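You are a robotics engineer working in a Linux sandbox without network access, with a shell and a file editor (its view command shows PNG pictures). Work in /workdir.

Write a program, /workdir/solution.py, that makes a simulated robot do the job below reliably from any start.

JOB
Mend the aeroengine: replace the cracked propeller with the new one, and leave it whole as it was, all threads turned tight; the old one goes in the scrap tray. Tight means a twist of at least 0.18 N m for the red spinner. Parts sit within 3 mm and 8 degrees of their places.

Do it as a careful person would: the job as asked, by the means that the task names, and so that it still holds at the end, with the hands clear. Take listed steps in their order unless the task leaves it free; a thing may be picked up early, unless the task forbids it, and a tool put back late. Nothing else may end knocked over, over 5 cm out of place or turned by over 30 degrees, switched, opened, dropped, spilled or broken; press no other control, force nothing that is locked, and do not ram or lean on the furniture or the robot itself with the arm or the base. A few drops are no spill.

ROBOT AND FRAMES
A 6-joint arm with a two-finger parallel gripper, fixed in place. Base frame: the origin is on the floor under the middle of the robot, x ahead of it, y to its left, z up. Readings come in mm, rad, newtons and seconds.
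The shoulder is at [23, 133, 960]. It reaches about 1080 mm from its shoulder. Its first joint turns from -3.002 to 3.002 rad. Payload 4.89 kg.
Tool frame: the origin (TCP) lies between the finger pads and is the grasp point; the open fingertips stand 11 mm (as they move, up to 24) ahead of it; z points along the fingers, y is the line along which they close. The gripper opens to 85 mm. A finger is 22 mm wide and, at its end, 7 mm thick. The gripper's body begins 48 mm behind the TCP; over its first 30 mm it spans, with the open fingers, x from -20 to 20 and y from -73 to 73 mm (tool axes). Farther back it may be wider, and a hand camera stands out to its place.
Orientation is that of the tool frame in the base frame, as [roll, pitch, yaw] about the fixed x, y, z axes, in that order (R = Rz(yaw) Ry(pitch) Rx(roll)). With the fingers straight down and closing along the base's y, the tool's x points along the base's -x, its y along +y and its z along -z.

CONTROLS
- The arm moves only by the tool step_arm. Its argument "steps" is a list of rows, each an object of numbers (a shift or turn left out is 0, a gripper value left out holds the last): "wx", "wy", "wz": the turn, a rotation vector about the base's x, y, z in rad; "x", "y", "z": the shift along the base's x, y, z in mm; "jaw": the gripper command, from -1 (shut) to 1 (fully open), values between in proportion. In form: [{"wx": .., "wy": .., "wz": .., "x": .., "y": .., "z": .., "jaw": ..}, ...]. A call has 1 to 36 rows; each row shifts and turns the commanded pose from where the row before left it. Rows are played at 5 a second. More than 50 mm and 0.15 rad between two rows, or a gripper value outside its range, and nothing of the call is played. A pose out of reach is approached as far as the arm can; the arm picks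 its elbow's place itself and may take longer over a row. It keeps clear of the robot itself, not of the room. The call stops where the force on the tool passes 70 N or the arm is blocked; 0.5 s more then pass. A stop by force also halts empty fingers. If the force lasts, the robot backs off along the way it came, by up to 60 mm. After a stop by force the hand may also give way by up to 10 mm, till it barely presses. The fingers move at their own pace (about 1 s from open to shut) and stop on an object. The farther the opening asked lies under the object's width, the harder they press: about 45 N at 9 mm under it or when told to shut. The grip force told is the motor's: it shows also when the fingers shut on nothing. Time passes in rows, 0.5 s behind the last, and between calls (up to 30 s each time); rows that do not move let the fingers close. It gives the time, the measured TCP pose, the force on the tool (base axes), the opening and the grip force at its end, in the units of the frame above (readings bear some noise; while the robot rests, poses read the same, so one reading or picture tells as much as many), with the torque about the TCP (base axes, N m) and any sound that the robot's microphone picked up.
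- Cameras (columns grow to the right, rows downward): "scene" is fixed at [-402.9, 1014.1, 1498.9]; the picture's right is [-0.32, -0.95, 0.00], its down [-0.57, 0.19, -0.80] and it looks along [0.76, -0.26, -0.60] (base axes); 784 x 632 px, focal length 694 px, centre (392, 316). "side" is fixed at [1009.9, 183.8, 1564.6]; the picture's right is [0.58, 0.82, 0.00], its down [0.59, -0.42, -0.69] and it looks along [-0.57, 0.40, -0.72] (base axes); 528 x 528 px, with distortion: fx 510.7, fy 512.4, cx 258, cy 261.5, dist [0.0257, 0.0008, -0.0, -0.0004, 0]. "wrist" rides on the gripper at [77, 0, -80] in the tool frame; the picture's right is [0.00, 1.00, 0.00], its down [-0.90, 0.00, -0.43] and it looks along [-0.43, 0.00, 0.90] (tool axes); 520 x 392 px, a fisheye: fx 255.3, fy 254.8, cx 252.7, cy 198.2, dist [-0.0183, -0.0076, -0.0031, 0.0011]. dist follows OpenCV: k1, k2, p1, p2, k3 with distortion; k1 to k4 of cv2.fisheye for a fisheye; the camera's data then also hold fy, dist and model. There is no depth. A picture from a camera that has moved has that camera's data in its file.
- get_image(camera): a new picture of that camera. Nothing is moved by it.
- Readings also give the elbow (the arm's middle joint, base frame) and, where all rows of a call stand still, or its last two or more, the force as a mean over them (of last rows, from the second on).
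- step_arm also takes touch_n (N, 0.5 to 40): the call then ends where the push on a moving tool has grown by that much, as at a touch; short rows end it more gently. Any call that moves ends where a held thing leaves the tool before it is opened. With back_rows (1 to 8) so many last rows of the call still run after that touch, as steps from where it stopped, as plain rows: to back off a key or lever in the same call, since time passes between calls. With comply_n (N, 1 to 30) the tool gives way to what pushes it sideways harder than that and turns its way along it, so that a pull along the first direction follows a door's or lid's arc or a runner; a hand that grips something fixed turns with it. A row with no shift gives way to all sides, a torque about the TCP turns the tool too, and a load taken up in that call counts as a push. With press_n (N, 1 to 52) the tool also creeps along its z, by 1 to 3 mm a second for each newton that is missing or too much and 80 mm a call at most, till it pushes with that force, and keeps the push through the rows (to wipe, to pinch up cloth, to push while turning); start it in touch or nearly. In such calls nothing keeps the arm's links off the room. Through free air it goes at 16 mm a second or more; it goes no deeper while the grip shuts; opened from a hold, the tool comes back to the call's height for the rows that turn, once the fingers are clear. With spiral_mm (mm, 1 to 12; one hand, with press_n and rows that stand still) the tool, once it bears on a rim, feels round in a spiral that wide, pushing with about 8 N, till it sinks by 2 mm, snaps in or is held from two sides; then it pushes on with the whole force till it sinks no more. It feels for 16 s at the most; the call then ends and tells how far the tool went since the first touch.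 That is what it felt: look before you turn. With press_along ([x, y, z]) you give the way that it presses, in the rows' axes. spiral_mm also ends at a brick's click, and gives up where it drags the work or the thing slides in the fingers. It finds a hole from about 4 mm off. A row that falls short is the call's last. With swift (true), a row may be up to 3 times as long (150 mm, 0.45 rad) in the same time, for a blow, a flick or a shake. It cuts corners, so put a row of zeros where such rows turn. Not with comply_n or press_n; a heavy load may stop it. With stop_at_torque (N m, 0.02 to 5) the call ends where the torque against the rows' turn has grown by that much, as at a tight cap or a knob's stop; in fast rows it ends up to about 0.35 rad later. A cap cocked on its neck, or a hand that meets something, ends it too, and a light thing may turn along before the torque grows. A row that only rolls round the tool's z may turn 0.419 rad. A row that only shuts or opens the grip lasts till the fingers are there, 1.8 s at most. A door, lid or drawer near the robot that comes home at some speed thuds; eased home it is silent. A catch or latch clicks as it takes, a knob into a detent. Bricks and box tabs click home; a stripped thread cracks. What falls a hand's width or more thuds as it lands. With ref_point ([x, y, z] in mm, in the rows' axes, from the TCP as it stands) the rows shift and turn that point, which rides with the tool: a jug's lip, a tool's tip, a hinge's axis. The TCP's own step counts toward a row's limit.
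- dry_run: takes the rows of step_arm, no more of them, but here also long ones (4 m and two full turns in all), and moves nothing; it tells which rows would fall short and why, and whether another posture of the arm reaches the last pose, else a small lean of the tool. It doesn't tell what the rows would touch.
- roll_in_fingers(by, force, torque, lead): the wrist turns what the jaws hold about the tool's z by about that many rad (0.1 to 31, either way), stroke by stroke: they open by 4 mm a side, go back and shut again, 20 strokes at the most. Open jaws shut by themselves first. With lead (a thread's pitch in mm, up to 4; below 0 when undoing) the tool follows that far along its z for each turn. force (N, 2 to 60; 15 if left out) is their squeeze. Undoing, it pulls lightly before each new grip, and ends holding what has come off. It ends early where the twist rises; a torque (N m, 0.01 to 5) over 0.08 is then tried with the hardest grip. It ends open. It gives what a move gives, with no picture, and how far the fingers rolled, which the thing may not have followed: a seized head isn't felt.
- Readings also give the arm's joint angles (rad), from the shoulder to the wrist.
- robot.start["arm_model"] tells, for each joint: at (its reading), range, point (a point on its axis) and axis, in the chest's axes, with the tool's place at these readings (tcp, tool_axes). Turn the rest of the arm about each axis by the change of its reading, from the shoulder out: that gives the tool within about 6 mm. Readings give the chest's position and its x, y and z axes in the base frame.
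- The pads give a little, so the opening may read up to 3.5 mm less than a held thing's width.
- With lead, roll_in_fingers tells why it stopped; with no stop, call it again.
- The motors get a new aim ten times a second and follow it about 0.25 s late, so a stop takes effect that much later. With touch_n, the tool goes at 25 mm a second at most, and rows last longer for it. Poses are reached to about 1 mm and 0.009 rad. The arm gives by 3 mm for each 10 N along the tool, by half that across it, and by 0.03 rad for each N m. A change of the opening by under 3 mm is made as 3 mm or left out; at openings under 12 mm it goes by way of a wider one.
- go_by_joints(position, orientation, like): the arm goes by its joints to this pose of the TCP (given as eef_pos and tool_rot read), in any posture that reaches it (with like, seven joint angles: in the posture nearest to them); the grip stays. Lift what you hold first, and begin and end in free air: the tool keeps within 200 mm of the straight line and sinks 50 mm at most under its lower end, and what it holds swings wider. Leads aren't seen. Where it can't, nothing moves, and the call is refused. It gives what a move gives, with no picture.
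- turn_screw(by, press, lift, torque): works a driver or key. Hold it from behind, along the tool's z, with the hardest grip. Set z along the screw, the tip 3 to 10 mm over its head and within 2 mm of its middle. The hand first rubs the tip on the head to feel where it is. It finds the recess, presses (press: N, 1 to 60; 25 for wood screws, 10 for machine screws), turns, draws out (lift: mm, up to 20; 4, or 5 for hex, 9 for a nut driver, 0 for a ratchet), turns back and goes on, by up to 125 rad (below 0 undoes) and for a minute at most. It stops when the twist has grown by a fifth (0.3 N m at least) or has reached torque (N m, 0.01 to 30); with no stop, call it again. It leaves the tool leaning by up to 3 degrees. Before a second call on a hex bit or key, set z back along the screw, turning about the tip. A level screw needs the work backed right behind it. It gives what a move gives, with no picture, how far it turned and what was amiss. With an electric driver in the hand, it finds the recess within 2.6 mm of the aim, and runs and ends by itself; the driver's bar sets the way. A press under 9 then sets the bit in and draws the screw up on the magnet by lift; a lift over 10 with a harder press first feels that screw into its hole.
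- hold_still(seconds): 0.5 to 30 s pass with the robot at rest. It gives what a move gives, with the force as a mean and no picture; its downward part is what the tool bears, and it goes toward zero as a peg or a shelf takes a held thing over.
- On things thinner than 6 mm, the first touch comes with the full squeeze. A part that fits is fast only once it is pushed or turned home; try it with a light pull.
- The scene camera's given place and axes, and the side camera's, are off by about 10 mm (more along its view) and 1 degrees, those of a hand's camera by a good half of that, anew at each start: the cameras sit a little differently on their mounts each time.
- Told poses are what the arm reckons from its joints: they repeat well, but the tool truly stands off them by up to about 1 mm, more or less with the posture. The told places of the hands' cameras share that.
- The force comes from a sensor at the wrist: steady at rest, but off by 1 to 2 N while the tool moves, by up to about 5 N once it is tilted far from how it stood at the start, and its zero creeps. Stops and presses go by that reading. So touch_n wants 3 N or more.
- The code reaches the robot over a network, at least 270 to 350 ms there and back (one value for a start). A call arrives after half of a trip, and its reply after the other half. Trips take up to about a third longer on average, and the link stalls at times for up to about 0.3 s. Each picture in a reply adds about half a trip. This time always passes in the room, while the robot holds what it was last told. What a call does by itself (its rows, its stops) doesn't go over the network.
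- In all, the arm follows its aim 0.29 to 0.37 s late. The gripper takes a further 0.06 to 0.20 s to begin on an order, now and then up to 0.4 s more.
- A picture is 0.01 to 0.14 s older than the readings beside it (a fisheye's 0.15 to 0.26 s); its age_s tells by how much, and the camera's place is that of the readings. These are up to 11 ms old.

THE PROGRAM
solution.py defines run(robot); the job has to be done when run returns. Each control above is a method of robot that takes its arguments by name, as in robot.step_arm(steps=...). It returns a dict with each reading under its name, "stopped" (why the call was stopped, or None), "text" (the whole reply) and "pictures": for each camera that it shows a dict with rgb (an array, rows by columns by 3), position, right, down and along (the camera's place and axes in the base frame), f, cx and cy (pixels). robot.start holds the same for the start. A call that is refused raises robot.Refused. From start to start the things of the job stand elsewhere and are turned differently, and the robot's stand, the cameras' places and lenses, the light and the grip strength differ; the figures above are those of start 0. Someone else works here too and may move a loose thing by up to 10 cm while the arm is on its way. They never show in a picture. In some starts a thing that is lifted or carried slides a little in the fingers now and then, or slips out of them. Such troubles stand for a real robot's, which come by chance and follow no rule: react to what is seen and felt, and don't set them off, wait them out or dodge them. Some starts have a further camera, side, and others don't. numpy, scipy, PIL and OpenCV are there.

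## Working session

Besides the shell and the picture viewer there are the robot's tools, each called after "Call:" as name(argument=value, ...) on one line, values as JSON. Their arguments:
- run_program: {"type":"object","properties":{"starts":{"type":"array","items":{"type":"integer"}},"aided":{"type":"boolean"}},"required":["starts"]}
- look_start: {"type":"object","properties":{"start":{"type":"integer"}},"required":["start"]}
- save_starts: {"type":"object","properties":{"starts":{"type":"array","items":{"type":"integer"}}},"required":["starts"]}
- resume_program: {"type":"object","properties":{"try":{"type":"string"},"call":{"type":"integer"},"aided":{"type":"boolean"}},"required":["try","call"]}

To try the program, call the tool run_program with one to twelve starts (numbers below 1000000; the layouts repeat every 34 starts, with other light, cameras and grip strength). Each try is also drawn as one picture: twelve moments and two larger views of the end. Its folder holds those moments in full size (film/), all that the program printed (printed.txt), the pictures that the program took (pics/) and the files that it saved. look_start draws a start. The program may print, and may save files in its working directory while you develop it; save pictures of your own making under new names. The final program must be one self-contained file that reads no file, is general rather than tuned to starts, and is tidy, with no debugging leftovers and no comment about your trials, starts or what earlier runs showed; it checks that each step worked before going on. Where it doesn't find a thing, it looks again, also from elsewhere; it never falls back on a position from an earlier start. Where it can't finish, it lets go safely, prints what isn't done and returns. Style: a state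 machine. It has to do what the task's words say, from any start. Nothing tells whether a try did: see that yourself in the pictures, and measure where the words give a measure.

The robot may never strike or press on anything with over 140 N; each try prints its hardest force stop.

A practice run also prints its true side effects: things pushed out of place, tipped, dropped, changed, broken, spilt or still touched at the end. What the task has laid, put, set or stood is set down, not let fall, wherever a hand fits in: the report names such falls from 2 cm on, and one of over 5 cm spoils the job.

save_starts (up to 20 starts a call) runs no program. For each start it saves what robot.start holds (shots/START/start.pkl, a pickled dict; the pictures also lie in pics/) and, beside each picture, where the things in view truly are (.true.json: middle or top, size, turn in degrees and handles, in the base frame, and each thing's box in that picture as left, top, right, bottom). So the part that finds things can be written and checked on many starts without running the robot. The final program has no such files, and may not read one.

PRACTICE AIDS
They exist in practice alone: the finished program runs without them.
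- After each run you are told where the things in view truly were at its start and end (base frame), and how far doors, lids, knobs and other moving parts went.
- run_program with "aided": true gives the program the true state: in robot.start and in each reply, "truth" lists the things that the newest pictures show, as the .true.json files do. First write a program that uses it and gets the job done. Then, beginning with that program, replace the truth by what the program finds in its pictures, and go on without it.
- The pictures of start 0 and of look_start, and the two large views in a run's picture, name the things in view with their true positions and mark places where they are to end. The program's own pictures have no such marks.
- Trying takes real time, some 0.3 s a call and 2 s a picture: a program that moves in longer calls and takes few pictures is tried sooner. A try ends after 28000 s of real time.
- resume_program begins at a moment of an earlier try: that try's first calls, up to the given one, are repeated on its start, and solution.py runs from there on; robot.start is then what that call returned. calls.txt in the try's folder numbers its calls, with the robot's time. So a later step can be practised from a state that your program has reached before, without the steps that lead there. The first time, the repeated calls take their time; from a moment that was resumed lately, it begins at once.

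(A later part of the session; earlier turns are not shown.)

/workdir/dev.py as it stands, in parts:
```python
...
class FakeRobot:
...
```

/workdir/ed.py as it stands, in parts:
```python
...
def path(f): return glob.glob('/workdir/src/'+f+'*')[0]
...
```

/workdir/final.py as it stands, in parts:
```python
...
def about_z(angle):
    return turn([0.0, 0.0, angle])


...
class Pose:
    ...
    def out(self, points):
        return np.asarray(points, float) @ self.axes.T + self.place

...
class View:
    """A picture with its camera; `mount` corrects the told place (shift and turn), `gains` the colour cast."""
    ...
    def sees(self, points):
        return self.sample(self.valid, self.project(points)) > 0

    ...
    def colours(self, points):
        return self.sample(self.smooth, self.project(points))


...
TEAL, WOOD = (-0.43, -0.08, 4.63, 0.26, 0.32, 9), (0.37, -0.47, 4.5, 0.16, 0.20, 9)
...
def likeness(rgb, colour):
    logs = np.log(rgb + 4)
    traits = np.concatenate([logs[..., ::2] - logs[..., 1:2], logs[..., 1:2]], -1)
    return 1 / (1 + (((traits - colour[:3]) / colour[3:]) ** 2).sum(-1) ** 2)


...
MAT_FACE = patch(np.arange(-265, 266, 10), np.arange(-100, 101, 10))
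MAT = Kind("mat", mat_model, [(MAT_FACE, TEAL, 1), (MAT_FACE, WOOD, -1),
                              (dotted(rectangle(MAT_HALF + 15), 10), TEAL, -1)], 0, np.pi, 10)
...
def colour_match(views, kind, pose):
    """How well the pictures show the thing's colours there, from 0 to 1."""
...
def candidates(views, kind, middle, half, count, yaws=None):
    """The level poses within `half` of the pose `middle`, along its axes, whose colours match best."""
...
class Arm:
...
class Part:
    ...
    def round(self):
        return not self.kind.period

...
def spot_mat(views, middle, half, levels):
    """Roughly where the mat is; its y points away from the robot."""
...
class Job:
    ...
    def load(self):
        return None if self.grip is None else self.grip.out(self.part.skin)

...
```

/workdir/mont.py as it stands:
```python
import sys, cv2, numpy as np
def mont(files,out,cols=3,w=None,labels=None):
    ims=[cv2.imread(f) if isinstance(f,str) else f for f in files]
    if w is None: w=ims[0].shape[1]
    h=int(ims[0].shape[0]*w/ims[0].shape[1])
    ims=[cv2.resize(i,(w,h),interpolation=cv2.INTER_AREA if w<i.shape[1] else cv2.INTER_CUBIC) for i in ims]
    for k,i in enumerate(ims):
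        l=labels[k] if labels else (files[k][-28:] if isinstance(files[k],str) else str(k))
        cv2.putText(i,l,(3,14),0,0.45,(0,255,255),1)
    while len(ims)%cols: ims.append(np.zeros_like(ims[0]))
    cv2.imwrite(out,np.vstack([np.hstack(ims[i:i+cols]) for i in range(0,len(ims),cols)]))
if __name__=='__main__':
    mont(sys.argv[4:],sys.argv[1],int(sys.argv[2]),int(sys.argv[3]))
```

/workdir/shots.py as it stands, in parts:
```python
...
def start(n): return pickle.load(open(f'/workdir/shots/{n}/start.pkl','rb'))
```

View /workdir/runs/053_start2048/film.png

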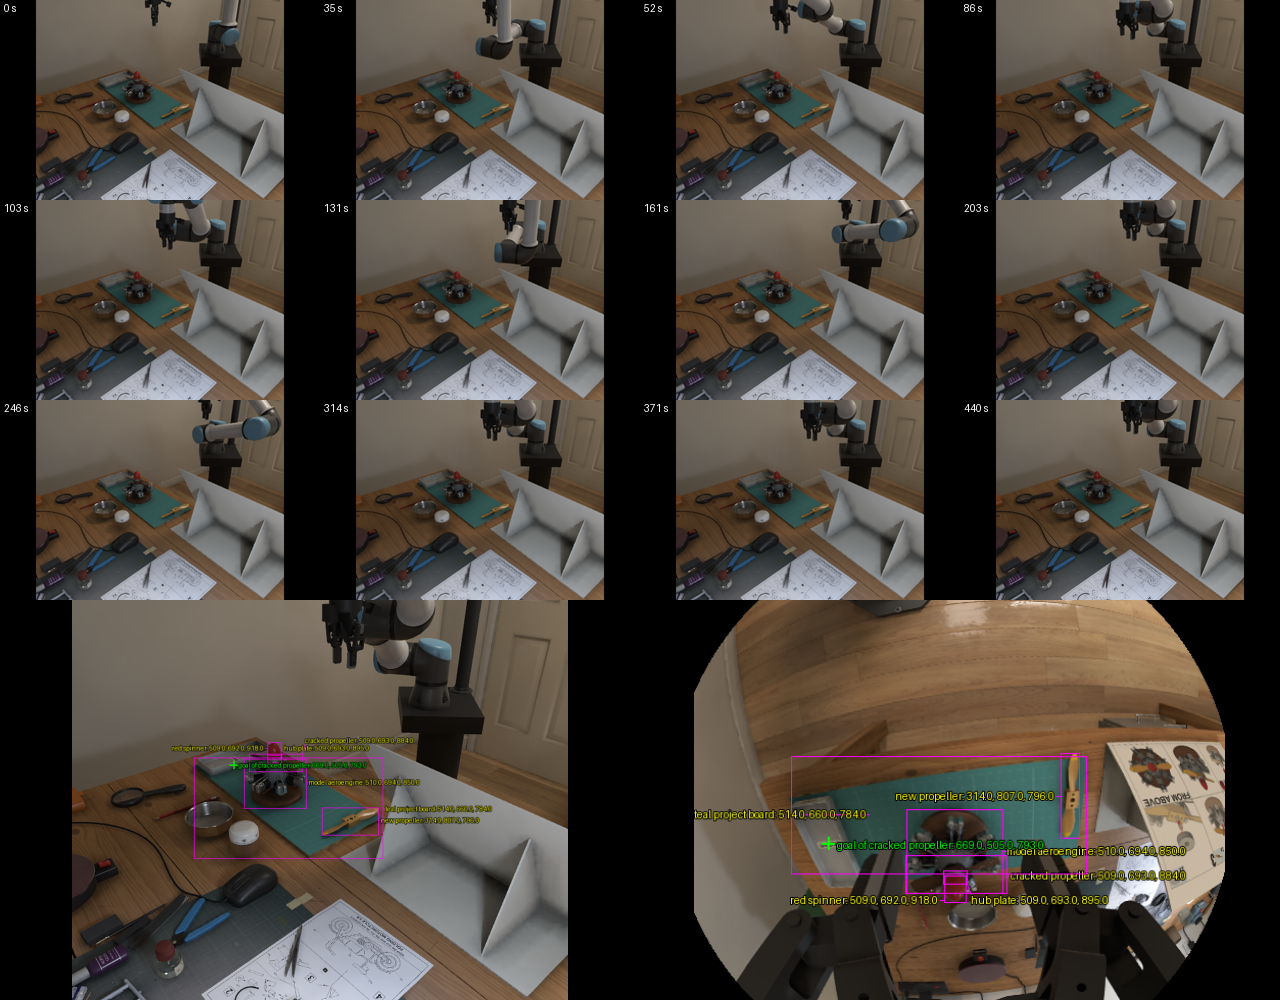

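```bash
cd /workdir && cp solution.py sol_053.py; ls runs/053_start2048 runs/053_start2048/pics | head -70; head -60 runs/053_start2048/calls.txt | cut -c1-220
```

```text
runs/053_start2048:
calls.txt
film
film.png
pics
printed.txt
solution.py

runs/053_start2048/pics:
000_scene.json
000_scene.png
000_side.json
000_side.png
000_wrist.json
000_wrist.png
003_wrist.json
003_wrist.png
005_wrist.json
005_wrist.png
008_wrist.json
008_wrist.png
010_wrist.json
010_wrist.png
019_wrist.json
019_wrist.png
022_wrist.json
022_wrist.png
025_wrist.json
025_wrist.png
034_wrist.json
034_wrist.png
036_wrist.json
036_wrist.png
039_wrist.json
039_wrist.png
041_wrist.json
041_wrist.png
044_wrist.json
044_wrist.png
046_wrist.json
046_wrist.png
048_wrist.json
048_wrist.png
051_wrist.json
051_wrist.png
064_wrist.json
064_wrist.png
067_wrist.json
067_wrist.png
070_wrist.json
070_wrist.png
072_wrist.json
072_wrist.png
074_wrist.json
074_wrist.png
082_wrist.json
082_wrist.png
084_wrist.json
084_wrist.png
087_wrist.json
087_wrist.png
089_wrist.json
089_wrist.png
091_wrist.json
091_wrist.png
099_wrist.json
099_wrist.png
101_wrist.json
101_wrist.png
104_wrist.json
1 7.1 s step_arm
2 7.4 s get_image
3 8.8 s step_arm
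4 9.1 s get_image
5 14.9 s step_arm
6 15.2 s get_image
7 16.8 s step_arm
8 17.1 s get_image
9 25.1 s step_arm
10 27.3 s step_arm
11 28.5 s step_arm
12 29.7 s step_arm
13 34.9 s step_arm
14 36.5 s step_arm
15 36.8 s get_image
16 39.9 s step_arm
17 40.2 s get_image
18 46.0 s step_arm
19 46.3 s get_image
20 52.1 s step_arm
21 54.3 s step_arm
22 55.5 s step_arm
23 56.7 s step_arm
24 63.9 s step_arm
25 65.1 s step_arm
26 65.4 s get_image
27 66.8 s step_arm
28 67.0 s get_image
29 75.9 s step_arm
30 76.2 s get_image
31 77.5 s step_arm
32 77.8 s get_image
33 80.9 s step_arm
34 81.2 s get_image
35 82.8 s step_arm
36 83.2 s get_image
37 84.5 s step_arm
38 84.8 s get_image
39 86.2 s step_arm
40 86.5 s get_image
41 88.2 s step_arm
42 90.6 s step_arm
43 91.8 s step_arm
44 97.5 s step_arm
45 99.7 s step_arm
46 101.5 s step_arm
47 102.7 s step_arm
48 106.6 s step_arm
49 107.8 s step_arm
50 108.1 s get_image
51 109.5 s step_arm
52 109.8 s get_image
53 116.0 s step_arm
54 116.3 s get_image
55 117.6 s step_arm
56 117.9 s get_image
57 121.0 s step_arm
58 121.3 s get_image
59 123.8 s step_arm
60 125.0 s step_arm
```

Call:
save_starts(starts=[2048])

```text
shots/2048: start.pkl, pics/000_scene.true.json, pics/000_wrist.true.json, pics/000_side.true.json
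```

```bash
cd /workdir && cat dev.py | head -80; cat runs/053_start2048/pics/003_wrist.json; python3 - <<'E'
from PIL import Image
import glob
d='runs/053_start2048/pics/'
fs=[d+'000_scene.png',d+'000_side.png',d+'000_wrist.png']+sorted(glob.glob(d+'0*_wrist.png'))[1:10]
W=Image.new('RGB',(4*400,3*300))
for i,f in enumerate(fs):
    W.paste(Image.open(f).resize((400,300)),((i%4)*400,(i//4)*300))
W.save('m.png')
print(fs)
E
```

```text
import glob,pickle,os,sys,time,json
import numpy as np
np.set_printoptions(suppress=True, precision=2, linewidth=200)
for _f in sorted(glob.glob('/workdir/src/*.py')): exec(compile(open(_f).read(),_f,'exec'))
from mont import mont
def load(f,mount=None,gap=85,gains=None):
    d=pickle.load(open(f,'rb')); mount=d.get('mount',np.zeros(6)) if mount is None else mount
    v=View(d['pic'],mount,d.get('gains',1.0) if gains is None else gains); v.rgb=np.asarray(d['pic']['rgb'],np.float32); v.tool=Pose(d['p'],d['R']); v.d=d
    if v.fisheye:
        for piece in finger_pieces(d.get('gap',gap)): v.hide(v.tool.out(piece))
    v.truth=d['truth']; v.name=f; return v
def TC(v,n): t=v.truth[n]; return np.array(t.get('centre',t.get('top')))
def TY(v,n): return np.radians(v.truth[n]['yaw'])
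def TP(v,n): return Pose(TC(v,n),about_z(TY(v,n)))
def bgr(a): return np.clip(a[...,::-1],0,255).astype(np.uint8).copy()
def overlay(v,model,pose,size=400,gain=1.4,pad=1.25,box=None):
    e=model(pose.into(v.camera.place)); P=pose.out(e[:,:3]); px=v.project(P); ok=v.sees(P)
    c=(px.max(0)+px.min(0))/2; h=max(np.abs(px-c).max()*pad,15)
    if box is not None: c=v.project(pose.place); h=box
    S=size/(2*h); M=np.array([[S,0,-(c[0]-h)*S],[0,S,-(c[1]-h)*S]])
    im=cv2.warpAffine(bgr(v.rgb*gain),M,(size,size),flags=cv2.INTER_CUBIC)
    for p,o in zip(px,ok): cv2.circle(im,tuple(np.round((p-c+h)*S*8).astype(int).tolist()),9,(0,255,0) if o else (255,0,255),-1,cv2.LINE_AA,3)
    return im
MO=pickle.load(open('/workdir/mounts.pkl','rb'))
def gapof(f):
    t=os.path.basename(f)[3:-4]; n=int(os.path.basename(f)[:2])
    if n<5 or '009' in f: return 85
    return 30 if t in('off','lift','carry','low','grip','over','in') else 47
def L(f):
    f=glob.glob('/workdir/runs/'+f+'*.pkl')[0]; r=f.split('/')[-2]
    return load(f,MO[r],gapof(f)) if r in MO else load(f)
def world_of(d):
    w=World(); s=d['world']; f=lambda p: None if p is None else Pose(*p)
    w.mat,w.tray,w.leaflet,w.engine=[f(s[k]) for k in('mat','tray','leaflet','engine')]; w.pin_angle=s['pin_angle']
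    N={p.kind.name:p for p in PARTS}; w.stack={N[n]:0.0 for n in s['stack']}; w.loose={N[n]:f(p) for n,p in s['loose'].items()}; return w
class FakeRobot:
    def __init__(s,n=0): s.start=pickle.load(open(f'/workdir/shots/{n}/start.pkl','rb'))
def eul(p): return np.degrees(Rotation.from_matrix(p.axes).as_euler('xyz')).round(1)
def lean(tool,mat): a=-mat.axes.T@tool.axes[:,2]; return np.degrees(np.arctan2(a[:2],a[2])).round()
{"position": [13.8, -286.9, 1159.6], "right": [0.2066, 0.9784, 0.0017], "down": [0.8814, -0.1869, 0.4338], "along": [0.4247, -0.0882, -0.901], "f": 255.3, "cx": 252.7, "cy": 198.2, "fy": 254.8, "dist": [-0.0183, -0.0076, -0.0031, 0.0011], "model": "fisheye", "age_s": 0.196}['runs/053_start2048/pics/000_scene.png', 'runs/053_start2048/pics/000_side.png', 'runs/053_start2048/pics/000_wrist.png', 'runs/053_start2048/pics/003_wrist.png', 'runs/053_start2048/pics/005_wrist.png', 'runs/053_start2048/pics/008_wrist.png', 'runs/053_start2048/pics/010_wrist.png', 'runs/053_start2048/pics/019_wrist.png', 'runs/053_start2048/pics/022_wrist.png', 'runs/053_start2048/pics/025_wrist.png', 'runs/053_start2048/pics/034_wrist.png', 'runs/053_start2048/pics/036_wrist.png']
```

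View /workdir/m.png

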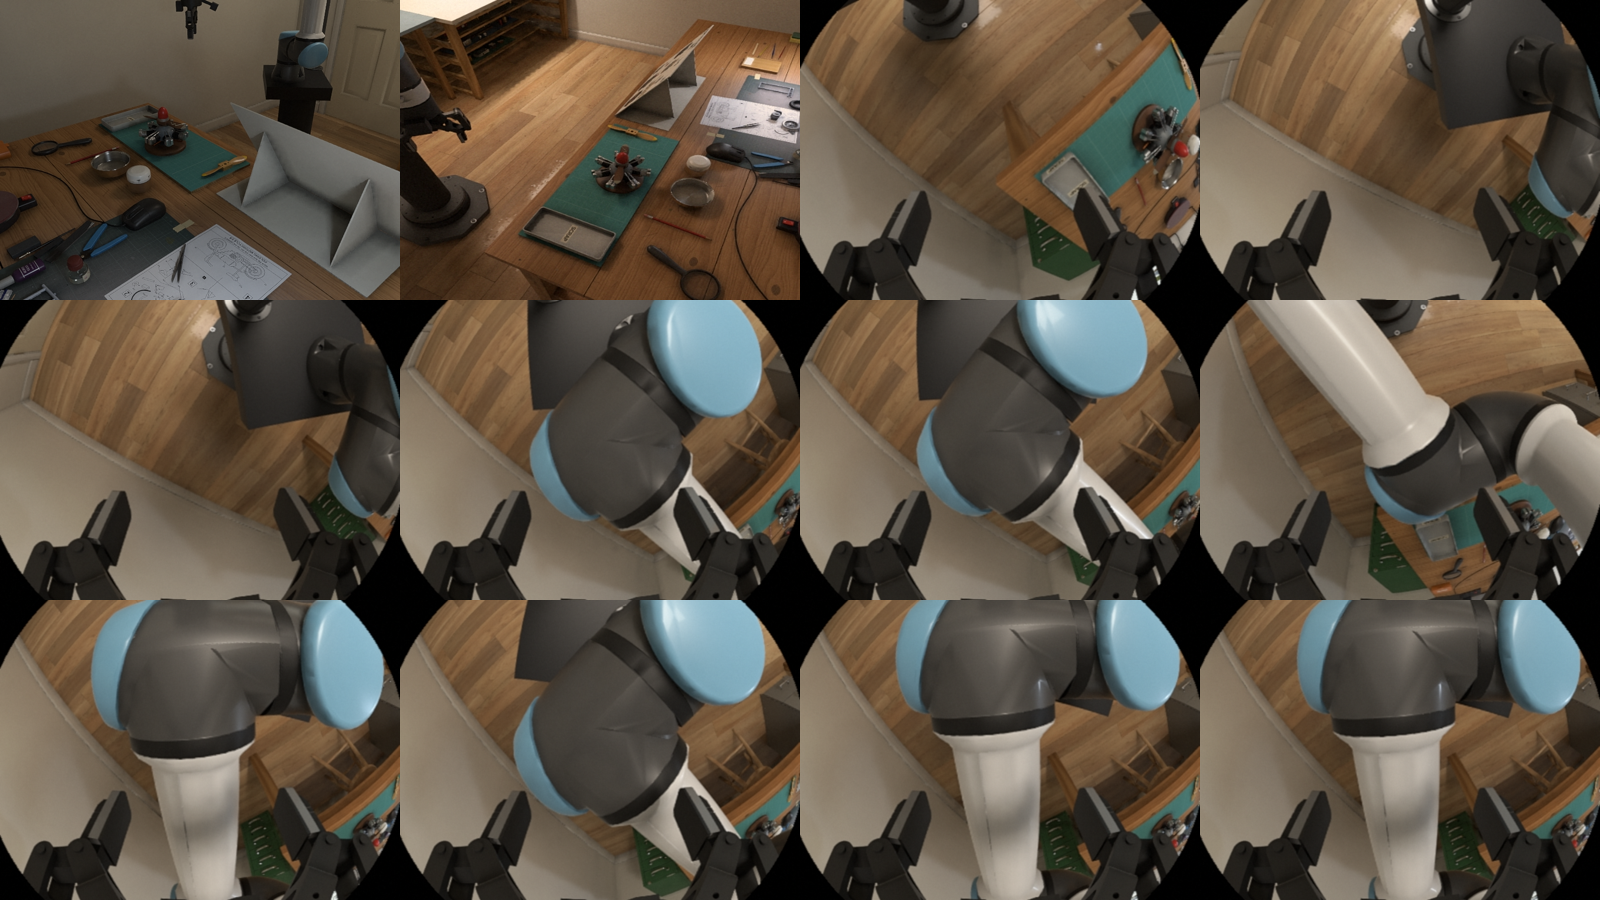

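```bash
cd /workdir && cat > t60.py <<'E'
from dev import *
r=FakeRobot(2048); P=r.start['pictures']
arm=Arm(r)
print(arm.shoulder, arm.tool.place)
for name in ('scene','side'):
    views=[View(P[name]),View(P['wrist'])]
    for z in arm.shoulder[2]-np.arange(20,321,40):
        f=candidates(views,MAT,Pose([300,0,z]),(700,1000),2)
        print(name,z,[(p.place.round(),round(np.degrees(p.yaw)),round(colour_match(views,MAT,p),2), [round(v.sees(p.out(np.column_stack([MAT_FACE,0*MAT_FACE[:,0]]))).mean(),2) for v in views]) for p in f])
E
python3 t60.py; cat shots/2048/pics/000_scene.true.json | head -c 1500
```

```text
[ 60.   -0.1 960.1] [ 463.8  307.1 1080.1]
scene 940.1 [(array([ -60., -100.,  940.]), 76, np.float64(0.25), [np.float64(1.0), np.float64(0.0)]), (array([-60., -80., 940.]), 76, np.float64(0.25), [np.float64(1.0), np.float64(0.0)])]
scene 900.1 [(array([ -90., -240.,  900.]), 76, np.float64(0.29), [np.float64(1.0), np.float64(0.0)]), (array([ -90., -260.,  900.]), 76, np.float64(0.29), [np.float64(1.0), np.float64(0.0)])]
scene 860.1 [(array([-120., -390.,  860.]), 76, np.float64(0.32), [np.float64(1.0), np.float64(0.0)]), (array([-110., -410.,  860.]), 86, np.float64(0.32), [np.float64(1.0), np.float64(0.0)])]
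scene 820.1 [(array([490., 680., 820.]), 134, np.float64(0.35), [np.float64(1.0), np.float64(0.83)]), (array([-150., -540.,  820.]), 62, np.float64(0.35), [np.float64(1.0), np.float64(0.0)])]
scene 780.1 [(array([-190., -730.,  780.]), 86, np.float64(0.37), [np.float64(1.0), np.float64(0.0)]), (array([-190., -710.,  780.]), 86, np.float64(0.37), [np.float64(1.0), np.float64(0.0)])]
scene 740.1 [(array([-220., -910.,  740.]), 76, np.float64(0.39), [np.float64(1.0), np.float64(0.0)]), (array([-240., -910.,  740.]), 69, np.float64(0.39), [np.float64(1.0), np.float64(0.0)])]
scene 700.1 [(array([ -240., -1000.,   700.]), 69, np.float64(0.41), [np.float64(1.0), np.float64(0.0)]), (array([ -260., -1000.,   700.]), 76, np.float64(0.4), [np.float64(1.0), np.float64(0.0)])]
scene 660.1 [(array([ -250., -1000.,   660.]), 79, np.float64(0.34), [np.float64(1.0), np.float64(0.0)]), (array([ -230., -1000.,   660.]), 72, np.float64(0.33), [np.float64(1.0), np.float64(0.0)])]
side 940.1 []
side 900.1 []
side 860.1 []
side 820.1 [(array([530., 640., 820.]), 134, np.float64(0.27), [np.float64(1.0), np.float64(0.93)]), (array([510., 660., 820.]), 134, np.float64(0.29), [np.float64(1.0), np.float64(0.88)])]
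side 780.1 [(array([520., 670., 780.]), 134, np.float64(0.53), [np.float64(1.0), np.float64(0.96)]), (array([530., 650., 780.]), 134, np.float64(0.48), [np.float64(1.0), np.float64(0.99)])]
side 740.1 [(array([480., 690., 740.]), 134, np.float64(0.38), [np.float64(1.0), np.float64(0.95)]), (array([500., 670., 740.]), 134, np.float64(0.36), [np.float64(1.0), np.float64(1.0)])]
side 700.1 [(array([450., 710., 700.]), 134, np.float64(0.26), [np.float64(1.0), np.float64(0.96)]), (array([460., 690., 700.]), 134, np.float64(0.25), [np.float64(1.0), np.float64(0.99)])]
side 660.1 [(array([490., 780., 660.]), 134, np.float64(0.21), [np.float64(1.0), np.float64(1.0)]), (array([490., 800., 660.]), 138, np.float64(0.19), [np.float64(1.0), np.float64(0.98)])]
{"time_s": 0.0, "things": [{"name": "model aeroengine", "centre": [510.0, 694.0, 850.0], "size": [157.0, 153.0, 122.0], "yaw": -29.0, "tilt": 0, "foot_top_z": [789.0, 911.0], "box": [272, 251, 370, 329]}, {"name": "new propeller", "centre": [314.0, 807.0, 796.0], "size": [168.0, 26.0, 14.0], "yaw": -136.0, "tilt": 0, "foot_top_z": [789.0, 803.0], "box": [395, 328, 484, 371]}, {"name": "hub plate", "centre": [509.0, 693.0, 895.0], "size": [34.0, 32.0, 9.0], "yaw": -29.0, "tilt": 0, "foot_top_z": [891.0, 900.0], "box": [309, 245, 331, 257]}, {"name": "red spinner", "centre": [509.0, 692.0, 918.0], "size": [30.0, 30.0, 36.0], "yaw": -29.0, "tilt": 0, "foot_top_z": [900.0, 935.0], "box": [309, 225, 330, 251]}, {"name": "cracked propeller", "centre": [509.0, 693.0, 884.0], "size": [168.0, 26.0, 14.0], "yaw": -29.0, "tilt": 0, "foot_top_z": [877.0, 891.0], "box": [280, 243, 364, 271]}, {"name": "scrap tray", "top": [669.0, 505.0, 793.0], "size": [82.0, 196.0], "yaw": -45.0}, {"name": "scrap tray", "centre": [669.0, 505.0, 801.0], "size":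 [90.0, 205.0, 24.0], "yaw": -45.0, "tilt": 0, "foot_top_z": [789.0, 813.0], "box": [198, 221, 311, 278]}]}
```

```bash
cd /workdir && python3 - <<'E'
from PIL import Image, ImageDraw
import glob, json
d='runs/053_start2048/pics/'
fs=sorted(glob.glob(d+'*_wrist.png'))[10:34]
W=Image.new('RGB',(6*270,4*205))
for i,f in enumerate(fs):
    im=Image.open(f).resize((270,205)); j=json.load(open(f[:-3]+'json'))
    ImageDraw.Draw(im).text((3,3),f[-13:-10]+' '+str([round(x) for x in j['position']]),fill=(255,255,0))
    W.paste(im,((i%6)*270,(i//6)*205))
W.save('m.png')
E
ls shots | wc -l; ls shots | sort -n | tr '\n' ' '
```

```text
81
0 1 2 3 4 5 6 7 8 9 10 11 12 13 14 15 16 17 18 19 20 21 22 23 24 25 26 27 28 29 30 31 32 33 34 35 52 63 68 69 102 103 200 201 202 203 204 205 206 207 208 209 210 211 212 213 214 215 216 217 218 219 220 221 222 223 224 225 226 227 228 229 230 231 232 233 234 235 236 237 2048 
```

View /workdir/m.png

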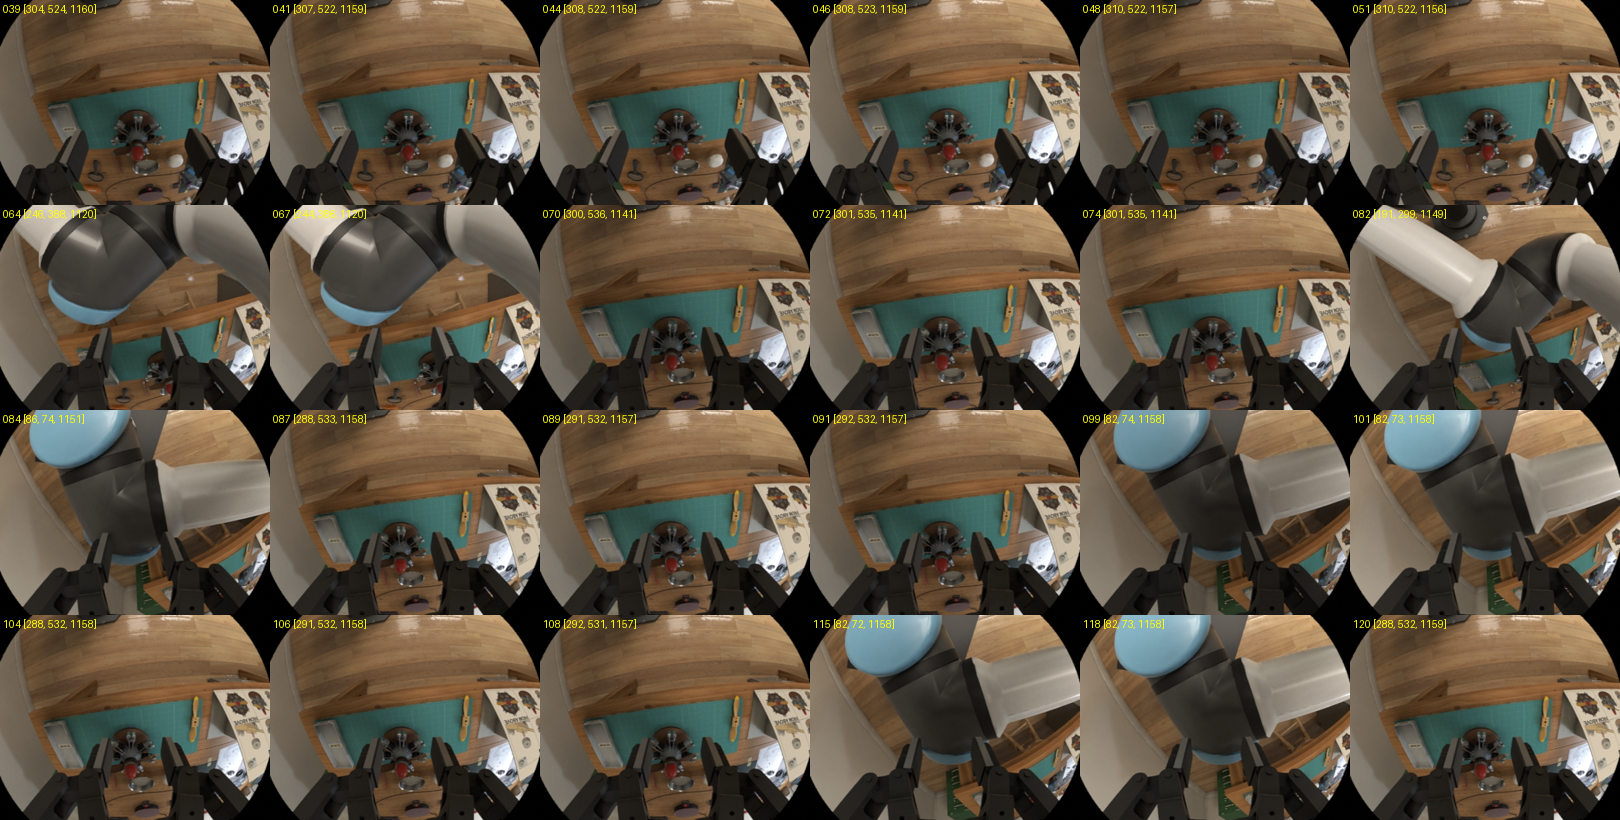

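Call:
save_starts(starts=[300,301,302,303,304,305,306,307,308,309,310,311,312,313,314,315,316,317,318,319])

```text
shots/300: start.pkl, pics/000_scene.true.json, pics/000_wrist.true.json, pics/000_side.true.json
shots/301: start.pkl, pics/000_scene.true.json, pics/000_wrist.true.json, pics/000_side.true.json
shots/302: start.pkl, pics/000_scene.true.json, pics/000_wrist.true.json, pics/000_side.true.json
shots/303: start.pkl, pics/000_scene.true.json, pics/000_wrist.true.json, pics/000_side.true.json
shots/304: start.pkl, pics/000_scene.true.json, pics/000_wrist.true.json, pics/000_side.true.json
shots/305: start.pkl, pics/000_scene.true.json, pics/000_wrist.true.json, pics/000_side.true.json
shots/306: start.pkl, pics/000_scene.true.json, pics/000_wrist.true.json, pics/000_side.true.json
shots/307: start.pkl, pics/000_scene.true.json, pics/000_wrist.true.json, pics/000_side.true.json
shots/308: start.pkl, pics/000_scene.true.json, pics/000_wrist.true.json, pics/000_side.true.json
shots/309: start.pkl, pics/000_scene.true.json, pics/000_wrist.true.json, pics/000_side.true.json
shots/310: start.pkl, pics/000_scene.true.json, pics/000_wrist.true.json, pics/000_side.true.json
shots/311: start.pkl, pics/000_scene.true.json, pics/000_wrist.true.json, pics/000_side.true.json
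shots/312: start.pkl, pics/000_scene.true.json, pics/000_wrist.true.json, pics/000_side.true.json
shots/313: start.pkl, pics/000_scene.true.json, pics/000_wrist.true.json, pics/000_side.true.json
shots/314: start.pkl, pics/000_scene.true.json, pics/000_wrist.true.json, pics/000_side.true.json
shots/315: start.pkl, pics/000_scene.true.json, pics/000_wrist.true.json, pics/000_side.true.json
shots/316: start.pkl, pics/000_scene.true.json, pics/000_wrist.true.json, pics/000_side.true.json
shots/317: start.pkl, pics/000_scene.true.json, pics/000_wrist.true.json, pics/000_side.true.json
shots/318: start.pkl, pics/000_scene.true.json, pics/000_wrist.true.json, pics/000_side.true.json
shots/319: start.pkl, pics/000_scene.true.json, pics/000_wrist.true.json, pics/000_side.true.json
```

Call:
save_starts(starts=[320,321,322,323,324,325,326,327,328,329,330,331,332,333,334,335,336,337,338,339])

```text
shots/320: start.pkl, pics/000_scene.true.json, pics/000_wrist.true.json, pics/000_side.true.json
shots/321: start.pkl, pics/000_scene.true.json, pics/000_wrist.true.json, pics/000_side.true.json
shots/322: start.pkl, pics/000_scene.true.json, pics/000_wrist.true.json, pics/000_side.true.json
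shots/323: start.pkl, pics/000_scene.true.json, pics/000_wrist.true.json, pics/000_side.true.json
shots/324: start.pkl, pics/000_scene.true.json, pics/000_wrist.true.json, pics/000_side.true.json
shots/325: start.pkl, pics/000_scene.true.json, pics/000_wrist.true.json, pics/000_side.true.json
shots/326: start.pkl, pics/000_scene.true.json, pics/000_wrist.true.json, pics/000_side.true.json
shots/327: start.pkl, pics/000_scene.true.json, pics/000_wrist.true.json, pics/000_side.true.json
shots/328: start.pkl, pics/000_scene.true.json, pics/000_wrist.true.json, pics/000_side.true.json
shots/329: start.pkl, pics/000_scene.true.json, pics/000_wrist.true.json, pics/000_side.true.json
shots/330: start.pkl, pics/000_scene.true.json, pics/000_wrist.true.json, pics/000_side.true.json
shots/331: start.pkl, pics/000_scene.true.json, pics/000_wrist.true.json, pics/000_side.true.json
shots/332: start.pkl, pics/000_scene.true.json, pics/000_wrist.true.json, pics/000_side.true.json
shots/333: start.pkl, pics/000_scene.true.json, pics/000_wrist.true.json, pics/000_side.true.json
shots/334: start.pkl, pics/000_scene.true.json, pics/000_wrist.true.json, pics/000_side.true.json
shots/335: start.pkl, pics/000_scene.true.json, pics/000_wrist.true.json, pics/000_side.true.json
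shots/336: start.pkl, pics/000_scene.true.json, pics/000_wrist.true.json, pics/000_side.true.json
shots/337: start.pkl, pics/000_scene.true.json, pics/000_wrist.true.json, pics/000_side.true.json
shots/338: start.pkl, pics/000_scene.true.json, pics/000_wrist.true.json, pics/000_side.true.json
shots/339: start.pkl, pics/000_scene.true.json, pics/000_wrist.true.json, pics/000_side.true.json
```

Call:
save_starts(starts=[340,341,342,343,344,345,346,347,348,349,350,351,352,353,354,355,356,357,358,359])

```text
shots/340: start.pkl, pics/000_scene.true.json, pics/000_wrist.true.json, pics/000_side.true.json
shots/341: start.pkl, pics/000_scene.true.json, pics/000_wrist.true.json, pics/000_side.true.json
shots/342: start.pkl, pics/000_scene.true.json, pics/000_wrist.true.json, pics/000_side.true.json
shots/343: start.pkl, pics/000_scene.true.json, pics/000_wrist.true.json, pics/000_side.true.json
shots/344: start.pkl, pics/000_scene.true.json, pics/000_wrist.true.json, pics/000_side.true.json
shots/345: start.pkl, pics/000_scene.true.json, pics/000_wrist.true.json, pics/000_side.true.json
shots/346: start.pkl, pics/000_scene.true.json, pics/000_wrist.true.json, pics/000_side.true.json
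shots/347: start.pkl, pics/000_scene.true.json, pics/000_wrist.true.json, pics/000_side.true.json
shots/348: start.pkl, pics/000_scene.true.json, pics/000_wrist.true.json, pics/000_side.true.json
shots/349: start.pkl, pics/000_scene.true.json, pics/000_wrist.true.json, pics/000_side.true.json
shots/350: start.pkl, pics/000_scene.true.json, pics/000_wrist.true.json, pics/000_side.true.json
shots/351: start.pkl, pics/000_scene.true.json, pics/000_wrist.true.json, pics/000_side.true.json
shots/352: start.pkl, pics/000_scene.true.json, pics/000_wrist.true.json, pics/000_side.true.json
shots/353: start.pkl, pics/000_scene.true.json, pics/000_wrist.true.json, pics/000_side.true.json
shots/354: start.pkl, pics/000_scene.true.json, pics/000_wrist.true.json, pics/000_side.true.json
shots/355: start.pkl, pics/000_scene.true.json, pics/000_wrist.true.json, pics/000_side.true.json
shots/356: start.pkl, pics/000_scene.true.json, pics/000_wrist.true.json, pics/000_side.true.json
shots/357: start.pkl, pics/000_scene.true.json, pics/000_wrist.true.json, pics/000_side.true.json
shots/358: start.pkl, pics/000_scene.true.json, pics/000_wrist.true.json, pics/000_side.true.json
shots/359: start.pkl, pics/000_scene.true.json, pics/000_wrist.true.json, pics/000_side.true.json
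```

Call:
save_starts(starts=[360,361,362,363,364,365,366,367,368,369,370,371,372,373,374,375,376,377,378,379])

```text
shots/360: start.pkl, pics/000_scene.true.json, pics/000_wrist.true.json, pics/000_side.true.json
shots/361: start.pkl, pics/000_scene.true.json, pics/000_wrist.true.json, pics/000_side.true.json
shots/362: start.pkl, pics/000_scene.true.json, pics/000_wrist.true.json, pics/000_side.true.json
shots/363: start.pkl, pics/000_scene.true.json, pics/000_wrist.true.json, pics/000_side.true.json
shots/364: start.pkl, pics/000_scene.true.json, pics/000_wrist.true.json, pics/000_side.true.json
shots/365: start.pkl, pics/000_scene.true.json, pics/000_wrist.true.json, pics/000_side.true.json
shots/366: start.pkl, pics/000_scene.true.json, pics/000_wrist.true.json, pics/000_side.true.json
shots/367: start.pkl, pics/000_scene.true.json, pics/000_wrist.true.json, pics/000_side.true.json
shots/368: start.pkl, pics/000_scene.true.json, pics/000_wrist.true.json, pics/000_side.true.json
shots/369: start.pkl, pics/000_scene.true.json, pics/000_wrist.true.json, pics/000_side.true.json
shots/370: start.pkl, pics/000_scene.true.json, pics/000_wrist.true.json, pics/000_side.true.json
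shots/371: start.pkl, pics/000_scene.true.json, pics/000_wrist.true.json, pics/000_side.true.json
shots/372: start.pkl, pics/000_scene.true.json, pics/000_wrist.true.json, pics/000_side.true.json
shots/373: start.pkl, pics/000_scene.true.json, pics/000_wrist.true.json, pics/000_side.true.json
shots/374: start.pkl, pics/000_scene.true.json, pics/000_wrist.true.json, pics/000_side.true.json
shots/375: start.pkl, pics/000_scene.true.json, pics/000_wrist.true.json, pics/000_side.true.json
shots/376: start.pkl, pics/000_scene.true.json, pics/000_wrist.true.json, pics/000_side.true.json
shots/377: start.pkl, pics/000_scene.true.json, pics/000_wrist.true.json, pics/000_side.true.json
shots/378: start.pkl, pics/000_scene.true.json, pics/000_wrist.true.json, pics/000_side.true.json
shots/379: start.pkl, pics/000_scene.true.json, pics/000_wrist.true.json, pics/000_side.true.json
```

Call:
save_starts(starts=[380,381,382,383,384,385,386,387,388,389,390,391,392,393,394,395,396,397,398,399])

```text
shots/380: start.pkl, pics/000_scene.true.json, pics/000_wrist.true.json, pics/000_side.true.json
shots/381: start.pkl, pics/000_scene.true.json, pics/000_wrist.true.json, pics/000_side.true.json
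shots/382: start.pkl, pics/000_scene.true.json, pics/000_wrist.true.json, pics/000_side.true.json
shots/383: start.pkl, pics/000_scene.true.json, pics/000_wrist.true.json, pics/000_side.true.json
shots/384: start.pkl, pics/000_scene.true.json, pics/000_wrist.true.json, pics/000_side.true.json
shots/385: start.pkl, pics/000_scene.true.json, pics/000_wrist.true.json, pics/000_side.true.json
shots/386: start.pkl, pics/000_scene.true.json, pics/000_wrist.true.json, pics/000_side.true.json
shots/387: start.pkl, pics/000_scene.true.json, pics/000_wrist.true.json, pics/000_side.true.json
shots/388: start.pkl, pics/000_scene.true.json, pics/000_wrist.true.json, pics/000_side.true.json
shots/389: start.pkl, pics/000_scene.true.json, pics/000_wrist.true.json, pics/000_side.true.json
shots/390: start.pkl, pics/000_scene.true.json, pics/000_wrist.true.json, pics/000_side.true.json
shots/391: start.pkl, pics/000_scene.true.json, pics/000_wrist.true.json, pics/000_side.true.json
shots/392: start.pkl, pics/000_scene.true.json, pics/000_wrist.true.json, pics/000_side.true.json
shots/393: start.pkl, pics/000_scene.true.json, pics/000_wrist.true.json, pics/000_side.true.json
shots/394: start.pkl, pics/000_scene.true.json, pics/000_wrist.true.json, pics/000_side.true.json
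shots/395: start.pkl, pics/000_scene.true.json, pics/000_wrist.true.json, pics/000_side.true.json
shots/396: start.pkl, pics/000_scene.true.json, pics/000_wrist.true.json, pics/000_side.true.json
shots/397: start.pkl, pics/000_scene.true.json, pics/000_wrist.true.json, pics/000_side.true.json
shots/398: start.pkl, pics/000_scene.true.json, pics/000_wrist.true.json, pics/000_side.true.json
shots/399: start.pkl, pics/000_scene.true.json, pics/000_wrist.true.json, pics/000_side.true.json
```

Call:
save_starts(starts=[416,450,484,518,552,586,620,654,688,722,400,401,402,403,404,405,406,407,408,409])

```text
shots/416: start.pkl, pics/000_scene.true.json, pics/000_wrist.true.json, pics/000_side.true.json
shots/450: start.pkl, pics/000_scene.true.json, pics/000_wrist.true.json, pics/000_side.true.json
shots/484: start.pkl, pics/000_scene.true.json, pics/000_wrist.true.json, pics/000_side.true.json
shots/518: start.pkl, pics/000_scene.true.json, pics/000_wrist.true.json, pics/000_side.true.json
shots/552: start.pkl, pics/000_scene.true.json, pics/000_wrist.true.json, pics/000_side.true.json
shots/586: start.pkl, pics/000_scene.true.json, pics/000_wrist.true.json, pics/000_side.true.json
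shots/620: start.pkl, pics/000_scene.true.json, pics/000_wrist.true.json, pics/000_side.true.json
shots/654: start.pkl, pics/000_scene.true.json, pics/000_wrist.true.json, pics/000_side.true.json
shots/688: start.pkl, pics/000_scene.true.json, pics/000_wrist.true.json, pics/000_side.true.json
shots/722: start.pkl, pics/000_scene.true.json, pics/000_wrist.true.json, pics/000_side.true.json
shots/400: start.pkl, pics/000_scene.true.json, pics/000_wrist.true.json, pics/000_side.true.json
shots/401: start.pkl, pics/000_scene.true.json, pics/000_wrist.true.json, pics/000_side.true.json
shots/402: start.pkl, pics/000_scene.true.json, pics/000_wrist.true.json, pics/000_side.true.json
shots/403: start.pkl, pics/000_scene.true.json, pics/000_wrist.true.json, pics/000_side.true.json
shots/404: start.pkl, pics/000_scene.true.json, pics/000_wrist.true.json, pics/000_side.true.json
shots/405: start.pkl, pics/000_scene.true.json, pics/000_wrist.true.json, pics/000_side.true.json
shots/406: start.pkl, pics/000_scene.true.json, pics/000_wrist.true.json, pics/000_side.true.json
shots/407: start.pkl, pics/000_scene.true.json, pics/000_wrist.true.json, pics/000_side.true.json
shots/408: start.pkl, pics/000_scene.true.json, pics/000_wrist.true.json, pics/000_side.true.json
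shots/409: start.pkl, pics/000_scene.true.json, pics/000_wrist.true.json, pics/000_side.true.json
```

```bash
cd /workdir && cat > t61.py <<'E'
from dev import *
from multiprocessing import Pool
cv2.setNumThreads(1)
def truth_mat(n):
    for c in ('scene','side','wrist'):
        f=f'shots/{n}/pics/000_{c}.true.json'
        if not os.path.exists(f): continue
        for t in json.load(open(f))['things']:
            if t['name']=='scrap tray' and 'top' in t:
                a=np.radians(t['yaw']); p=np.array(t['top']); return Pose([p[0]-219*np.cos(a),p[1]-219*np.sin(a),p[2]-4],about_z(a))
def one(n):
    r=FakeRobot(n); P=r.start['pictures']; arm=Arm(r); T=truth_mat(n)
    V={k:View(P[k]) for k in P}
    out=[]
    for k in V:
        for z in arm.shoulder[2]-np.arange(20,321,40):
            for p in candidates([V[k]],MAT,Pose([300,0,z]),(700,1000),1):
                out.append((k,p.place,p.yaw,{j:colour_match([V[j]],MAT,p) for j in V}))
    pair={}
    for k in V:
        if k!='wrist':
            m=spot_mat([V[k],V['wrist']],Pose([300,0,0]),(700,1000),arm.shoulder[2]-np.arange(20,321,40))
            pair[k]=m and (m.place,m.yaw,colour_match([V[k],V['wrist']],MAT,m))
    return n,dict(T=T and (T.place,T.yaw),sh=arm.shoulder,tool=arm.tool.place,out=out,pair=pair,tm=T and {j:colour_match([V[j]],MAT,T) for j in V})
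if __name__=='__main__':
    ns=sorted(int(x) for x in os.listdir('shots'))
    t=time.time()
    with Pool(2) as p: R=dict(p.map(one,ns))
    pickle.dump(R,open('t61.pkl','wb')); print(time.time()-t)
E
OMP_NUM_THREADS=1 timeout 3000 python3 t61.py
```

```text
Still running in the background as job /tmp/bash_jobs.1000/22f8497a7ac5 (pid 14453).
```

```bash
cd /workdir && cat > t62.py <<'E'
import pickle,numpy as np
np.set_printoptions(suppress=True,precision=2,linewidth=200)
R=pickle.load(open('t61.pkl','rb'))
print(len(R), 'no truth',[n for n in R if R[n]['T'] is None], 'cams', {tuple(sorted(r['tm'])) for r in R.values() if r['tm']})
R={n:r for n,r in R.items() if r['T']}
D=np.array([np.linalg.norm((r['T'][0]-r['sh'])[:2]) for r in R.values()]); print('mat dist',D.min(),D.max(),'level',{round(r['T'][0][2]-r['sh'][2]) for r in R.values()})
print('bearing',np.percentile([np.degrees(np.arctan2(*(r['T'][0]-r['sh'])[1::-1])) for r in R.values()],[0,50,100]))
for k in('scene','side','wrist'):
    print(k,'true score pct',np.percentile([r['tm'][k] for r in R.values() if k in r['tm']],[0,2,10,50,90]))
def err(r,p,y): return np.linalg.norm((p-r['T'][0])[:2]), abs(np.degrees((y-r['T'][1]+np.pi/2)%np.pi-np.pi/2))
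for k in('scene','side'):
    bad=[(n,None) if r['pair'][k] is None else (n,np.array(err(r,*r['pair'][k][:2])).round(),round(r['pair'][k][2],2)) for n,r in R.items() if k in r['pair'] and (r['pair'][k] is None or err(r,*r['pair'][k][:2])[0]>120)]
    print('old',k,bad)
for cams in (('scene','side','wrist'),('scene','wrist')):
    rows=[]
    for n,r in R.items():
        c=[(sum(max(s[j],0) for j in cams if j in s),*err(r,p,y),np.linalg.norm((p-r['sh'])[:2])) for k,p,y,s in r['out'] if k in cams]
        c.sort(reverse=True)
        good=[x for x in c if x[1]<150 and x[2]<20]; bad=[x for x in c if not(x[1]<250 and x[2]<30)]
        rows.append((n,good[0][0] if good else 0,bad[0][0] if bad else 0,c[0][1],c[0][2],bad[0][3] if bad else 0))
    rows=np.array(rows); print(cams,'err pct',np.percentile(rows[:,3],[50,90,100]),np.percentile(rows[:,4],[50,90,100]))
    print(rows[np.argsort(rows[:,1]-rows[:,2])[:8]])
E
python3 t62.py; cat /tmp/bash_jobs.1000/22f8497a7ac5/stdout
```

```text
201 no truth [] cams {('scene', 'side', 'wrist')}
mat dist 724.244170350174 896.372229891173 level {-171}
bearing [37.1  49.35 55.47]
scene true score pct [-0.2  -0.09  0.01  0.37  0.52]
side true score pct [-0.12  0.01  0.16  0.45  0.55]
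wrist true score pct [0.16 0.23 0.32 0.47 0.55]
old scene [(303, array([1308.,   26.]), np.float64(0.26)), (2048, array([1823.,   66.]), np.float64(0.41))]
old side [(316, array([1707.,   51.]), np.float64(0.32)), (380, array([166.,   1.]), np.float64(0.35)), (383, array([162.,   3.]), np.float64(0.33))]
('scene', 'side', 'wrist') err pct [ 14.65  37.65 122.23] [0.93 1.93 2.95]
[[ 383.      0.91    0.61  122.23    0.51  934.82]
 [ 229.      0.76    0.42   68.79    1.37  737.63]
 [ 316.      0.82    0.36    6.17    0.07  725.65]
 [ 218.      0.84    0.37   12.59    0.93  638.78]
 [ 371.      0.78    0.31   85.67    1.93 1068.59]
 [ 309.      0.93    0.45   18.21    0.93  908.91]
 [ 398.      0.97    0.49   10.37    0.93 1065.09]
 [ 405.      0.79    0.3    92.37    1.93 1080.69]]
('scene', 'wrist') err pct [ 20.39  53.71 124.45] [0.93 2.07 2.95]
[[ 218.      0.51    0.37   12.59    0.93  638.78]
 [ 380.      0.48    0.28   65.24    1.07  957.83]
 [2048.      0.66    0.41   11.71    0.93 1043.93]
 [ 405.      0.59    0.3   106.69    1.93 1080.69]
 [ 201.      0.64    0.28   41.98    1.51  941.81]
 [ 374.      0.65    0.27   65.36    0.93 1131.51]
 [ 317.      0.69    0.26  110.05    0.93  648.53]
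 [ 355.      0.73    0.28   25.21    0.93 1011.14]]
1063.948248386383
```

```bash
cd /workdir && cat > t63.py <<'E'
from dev import *
R=pickle.load(open('t61.pkl','rb'))
rows={k:[] for k in('wrist','scene','side')}
for n,r in R.items():
    P=FakeRobot(n).start['pictures']; T=Pose(r['T'][0],about_z(r['T'][1]))
    for k in rows:
        v=View(P[k]); face=T.out(np.column_stack([MAT_FACE*0.85,0*MAT_FACE[:,0]])); c=v.colours(face[v.sees(face)])
        l=np.log(c+4); t=np.column_stack([l[:,0]-l[:,1],l[:,2]-l[:,1],l[:,1]])
        o=np.argsort(t[:,0])[len(t)//10:len(t)//2]
        m=np.median(t[o],0); rows[k].append([n,*m,np.median(likeness(c[o],TEAL)),r['tm'][k],len(c)/len(face)])
for k in rows:
    a=np.array(rows[k]); print(k); print(np.percentile(a[:,1:],[0,2,50,98,100],axis=0))
a=np.array(rows['wrist']); print(a[np.argsort(a[:,4])[:8]]); print(a[np.argsort(a[:,5])[:8]])
E
python3 t63.py
```

```text
wrist
[[-0.56 -0.16  4.06  0.08  0.16  0.55]
 [-0.52 -0.15  4.17  0.93  0.23  0.64]
 [-0.44 -0.08  4.57  1.    0.47  1.  ]
 [-0.32 -0.02  4.91  1.    0.58  1.  ]
 [ 0.04  0.01  5.07  1.    0.61  1.  ]]
scene
[[-0.55 -0.15  4.1   0.84 -0.2   1.  ]
 [-0.53 -0.13  4.15  0.96 -0.09  1.  ]
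 [-0.45 -0.07  4.48  1.    0.37  1.  ]
 [-0.38  0.    4.72  1.    0.55  1.  ]
 [-0.35  0.12  4.78  1.    0.59  1.  ]]
side
[[-0.54 -0.17  3.85  0.36 -0.12  1.  ]
 [-0.52 -0.14  4.08  0.95  0.01  1.  ]
 [-0.45 -0.07  4.45  1.    0.45  1.  ]
 [-0.31 -0.02  4.7   1.    0.59  1.  ]
 [-0.14 -0.    4.92  1.    0.63  1.  ]]
[[201.     0.04  -0.09   4.06   0.08   0.16   1.  ]
 [376.    -0.16  -0.06   4.11   0.47   0.23   1.  ]
 [322.    -0.26  -0.14   4.33   0.81   0.25   1.  ]
 [312.    -0.55   0.01   4.47   0.91   0.51   1.  ]
 [ 52.    -0.56  -0.02   4.62   0.93   0.35   1.  ]
 [380.    -0.31  -0.15   4.32   0.93   0.23   1.  ]
 [356.    -0.54   0.01   4.39   0.94   0.46   1.  ]
 [366.    -0.52   0.     4.38   0.95   0.42   1.  ]]
[[201.     0.04  -0.09   4.06   0.08   0.16   1.  ]
 [303.    -0.38  -0.06   4.36   1.     0.18   1.  ]
 [383.    -0.38  -0.13   4.27   0.99   0.2    1.  ]
 [213.    -0.32  -0.11   4.32   0.97   0.22   1.  ]
 [380.    -0.31  -0.15   4.32   0.93   0.23   1.  ]
 [384.    -0.39  -0.08   4.14   0.99   0.23   1.  ]
 [376.    -0.16  -0.06   4.11   0.47   0.23   1.  ]
 [322.    -0.26  -0.14   4.33   0.81   0.25   1.  ]]
```

```bash
cd /workdir && python3 - <<'E'
from PIL import Image, ImageDraw
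fs=[f'shots/{n}/pics/000_{c}.png' for c in('wrist','scene') for n in (201,376,303,383)]
W=Image.new('RGB',(4*400,2*310))
for i,f in enumerate(fs):
    W.paste(Image.open(f).resize((400,310)),((i%4)*400,(i//4)*310))
W.save('m.png')
E
```

```text
(no output)
```

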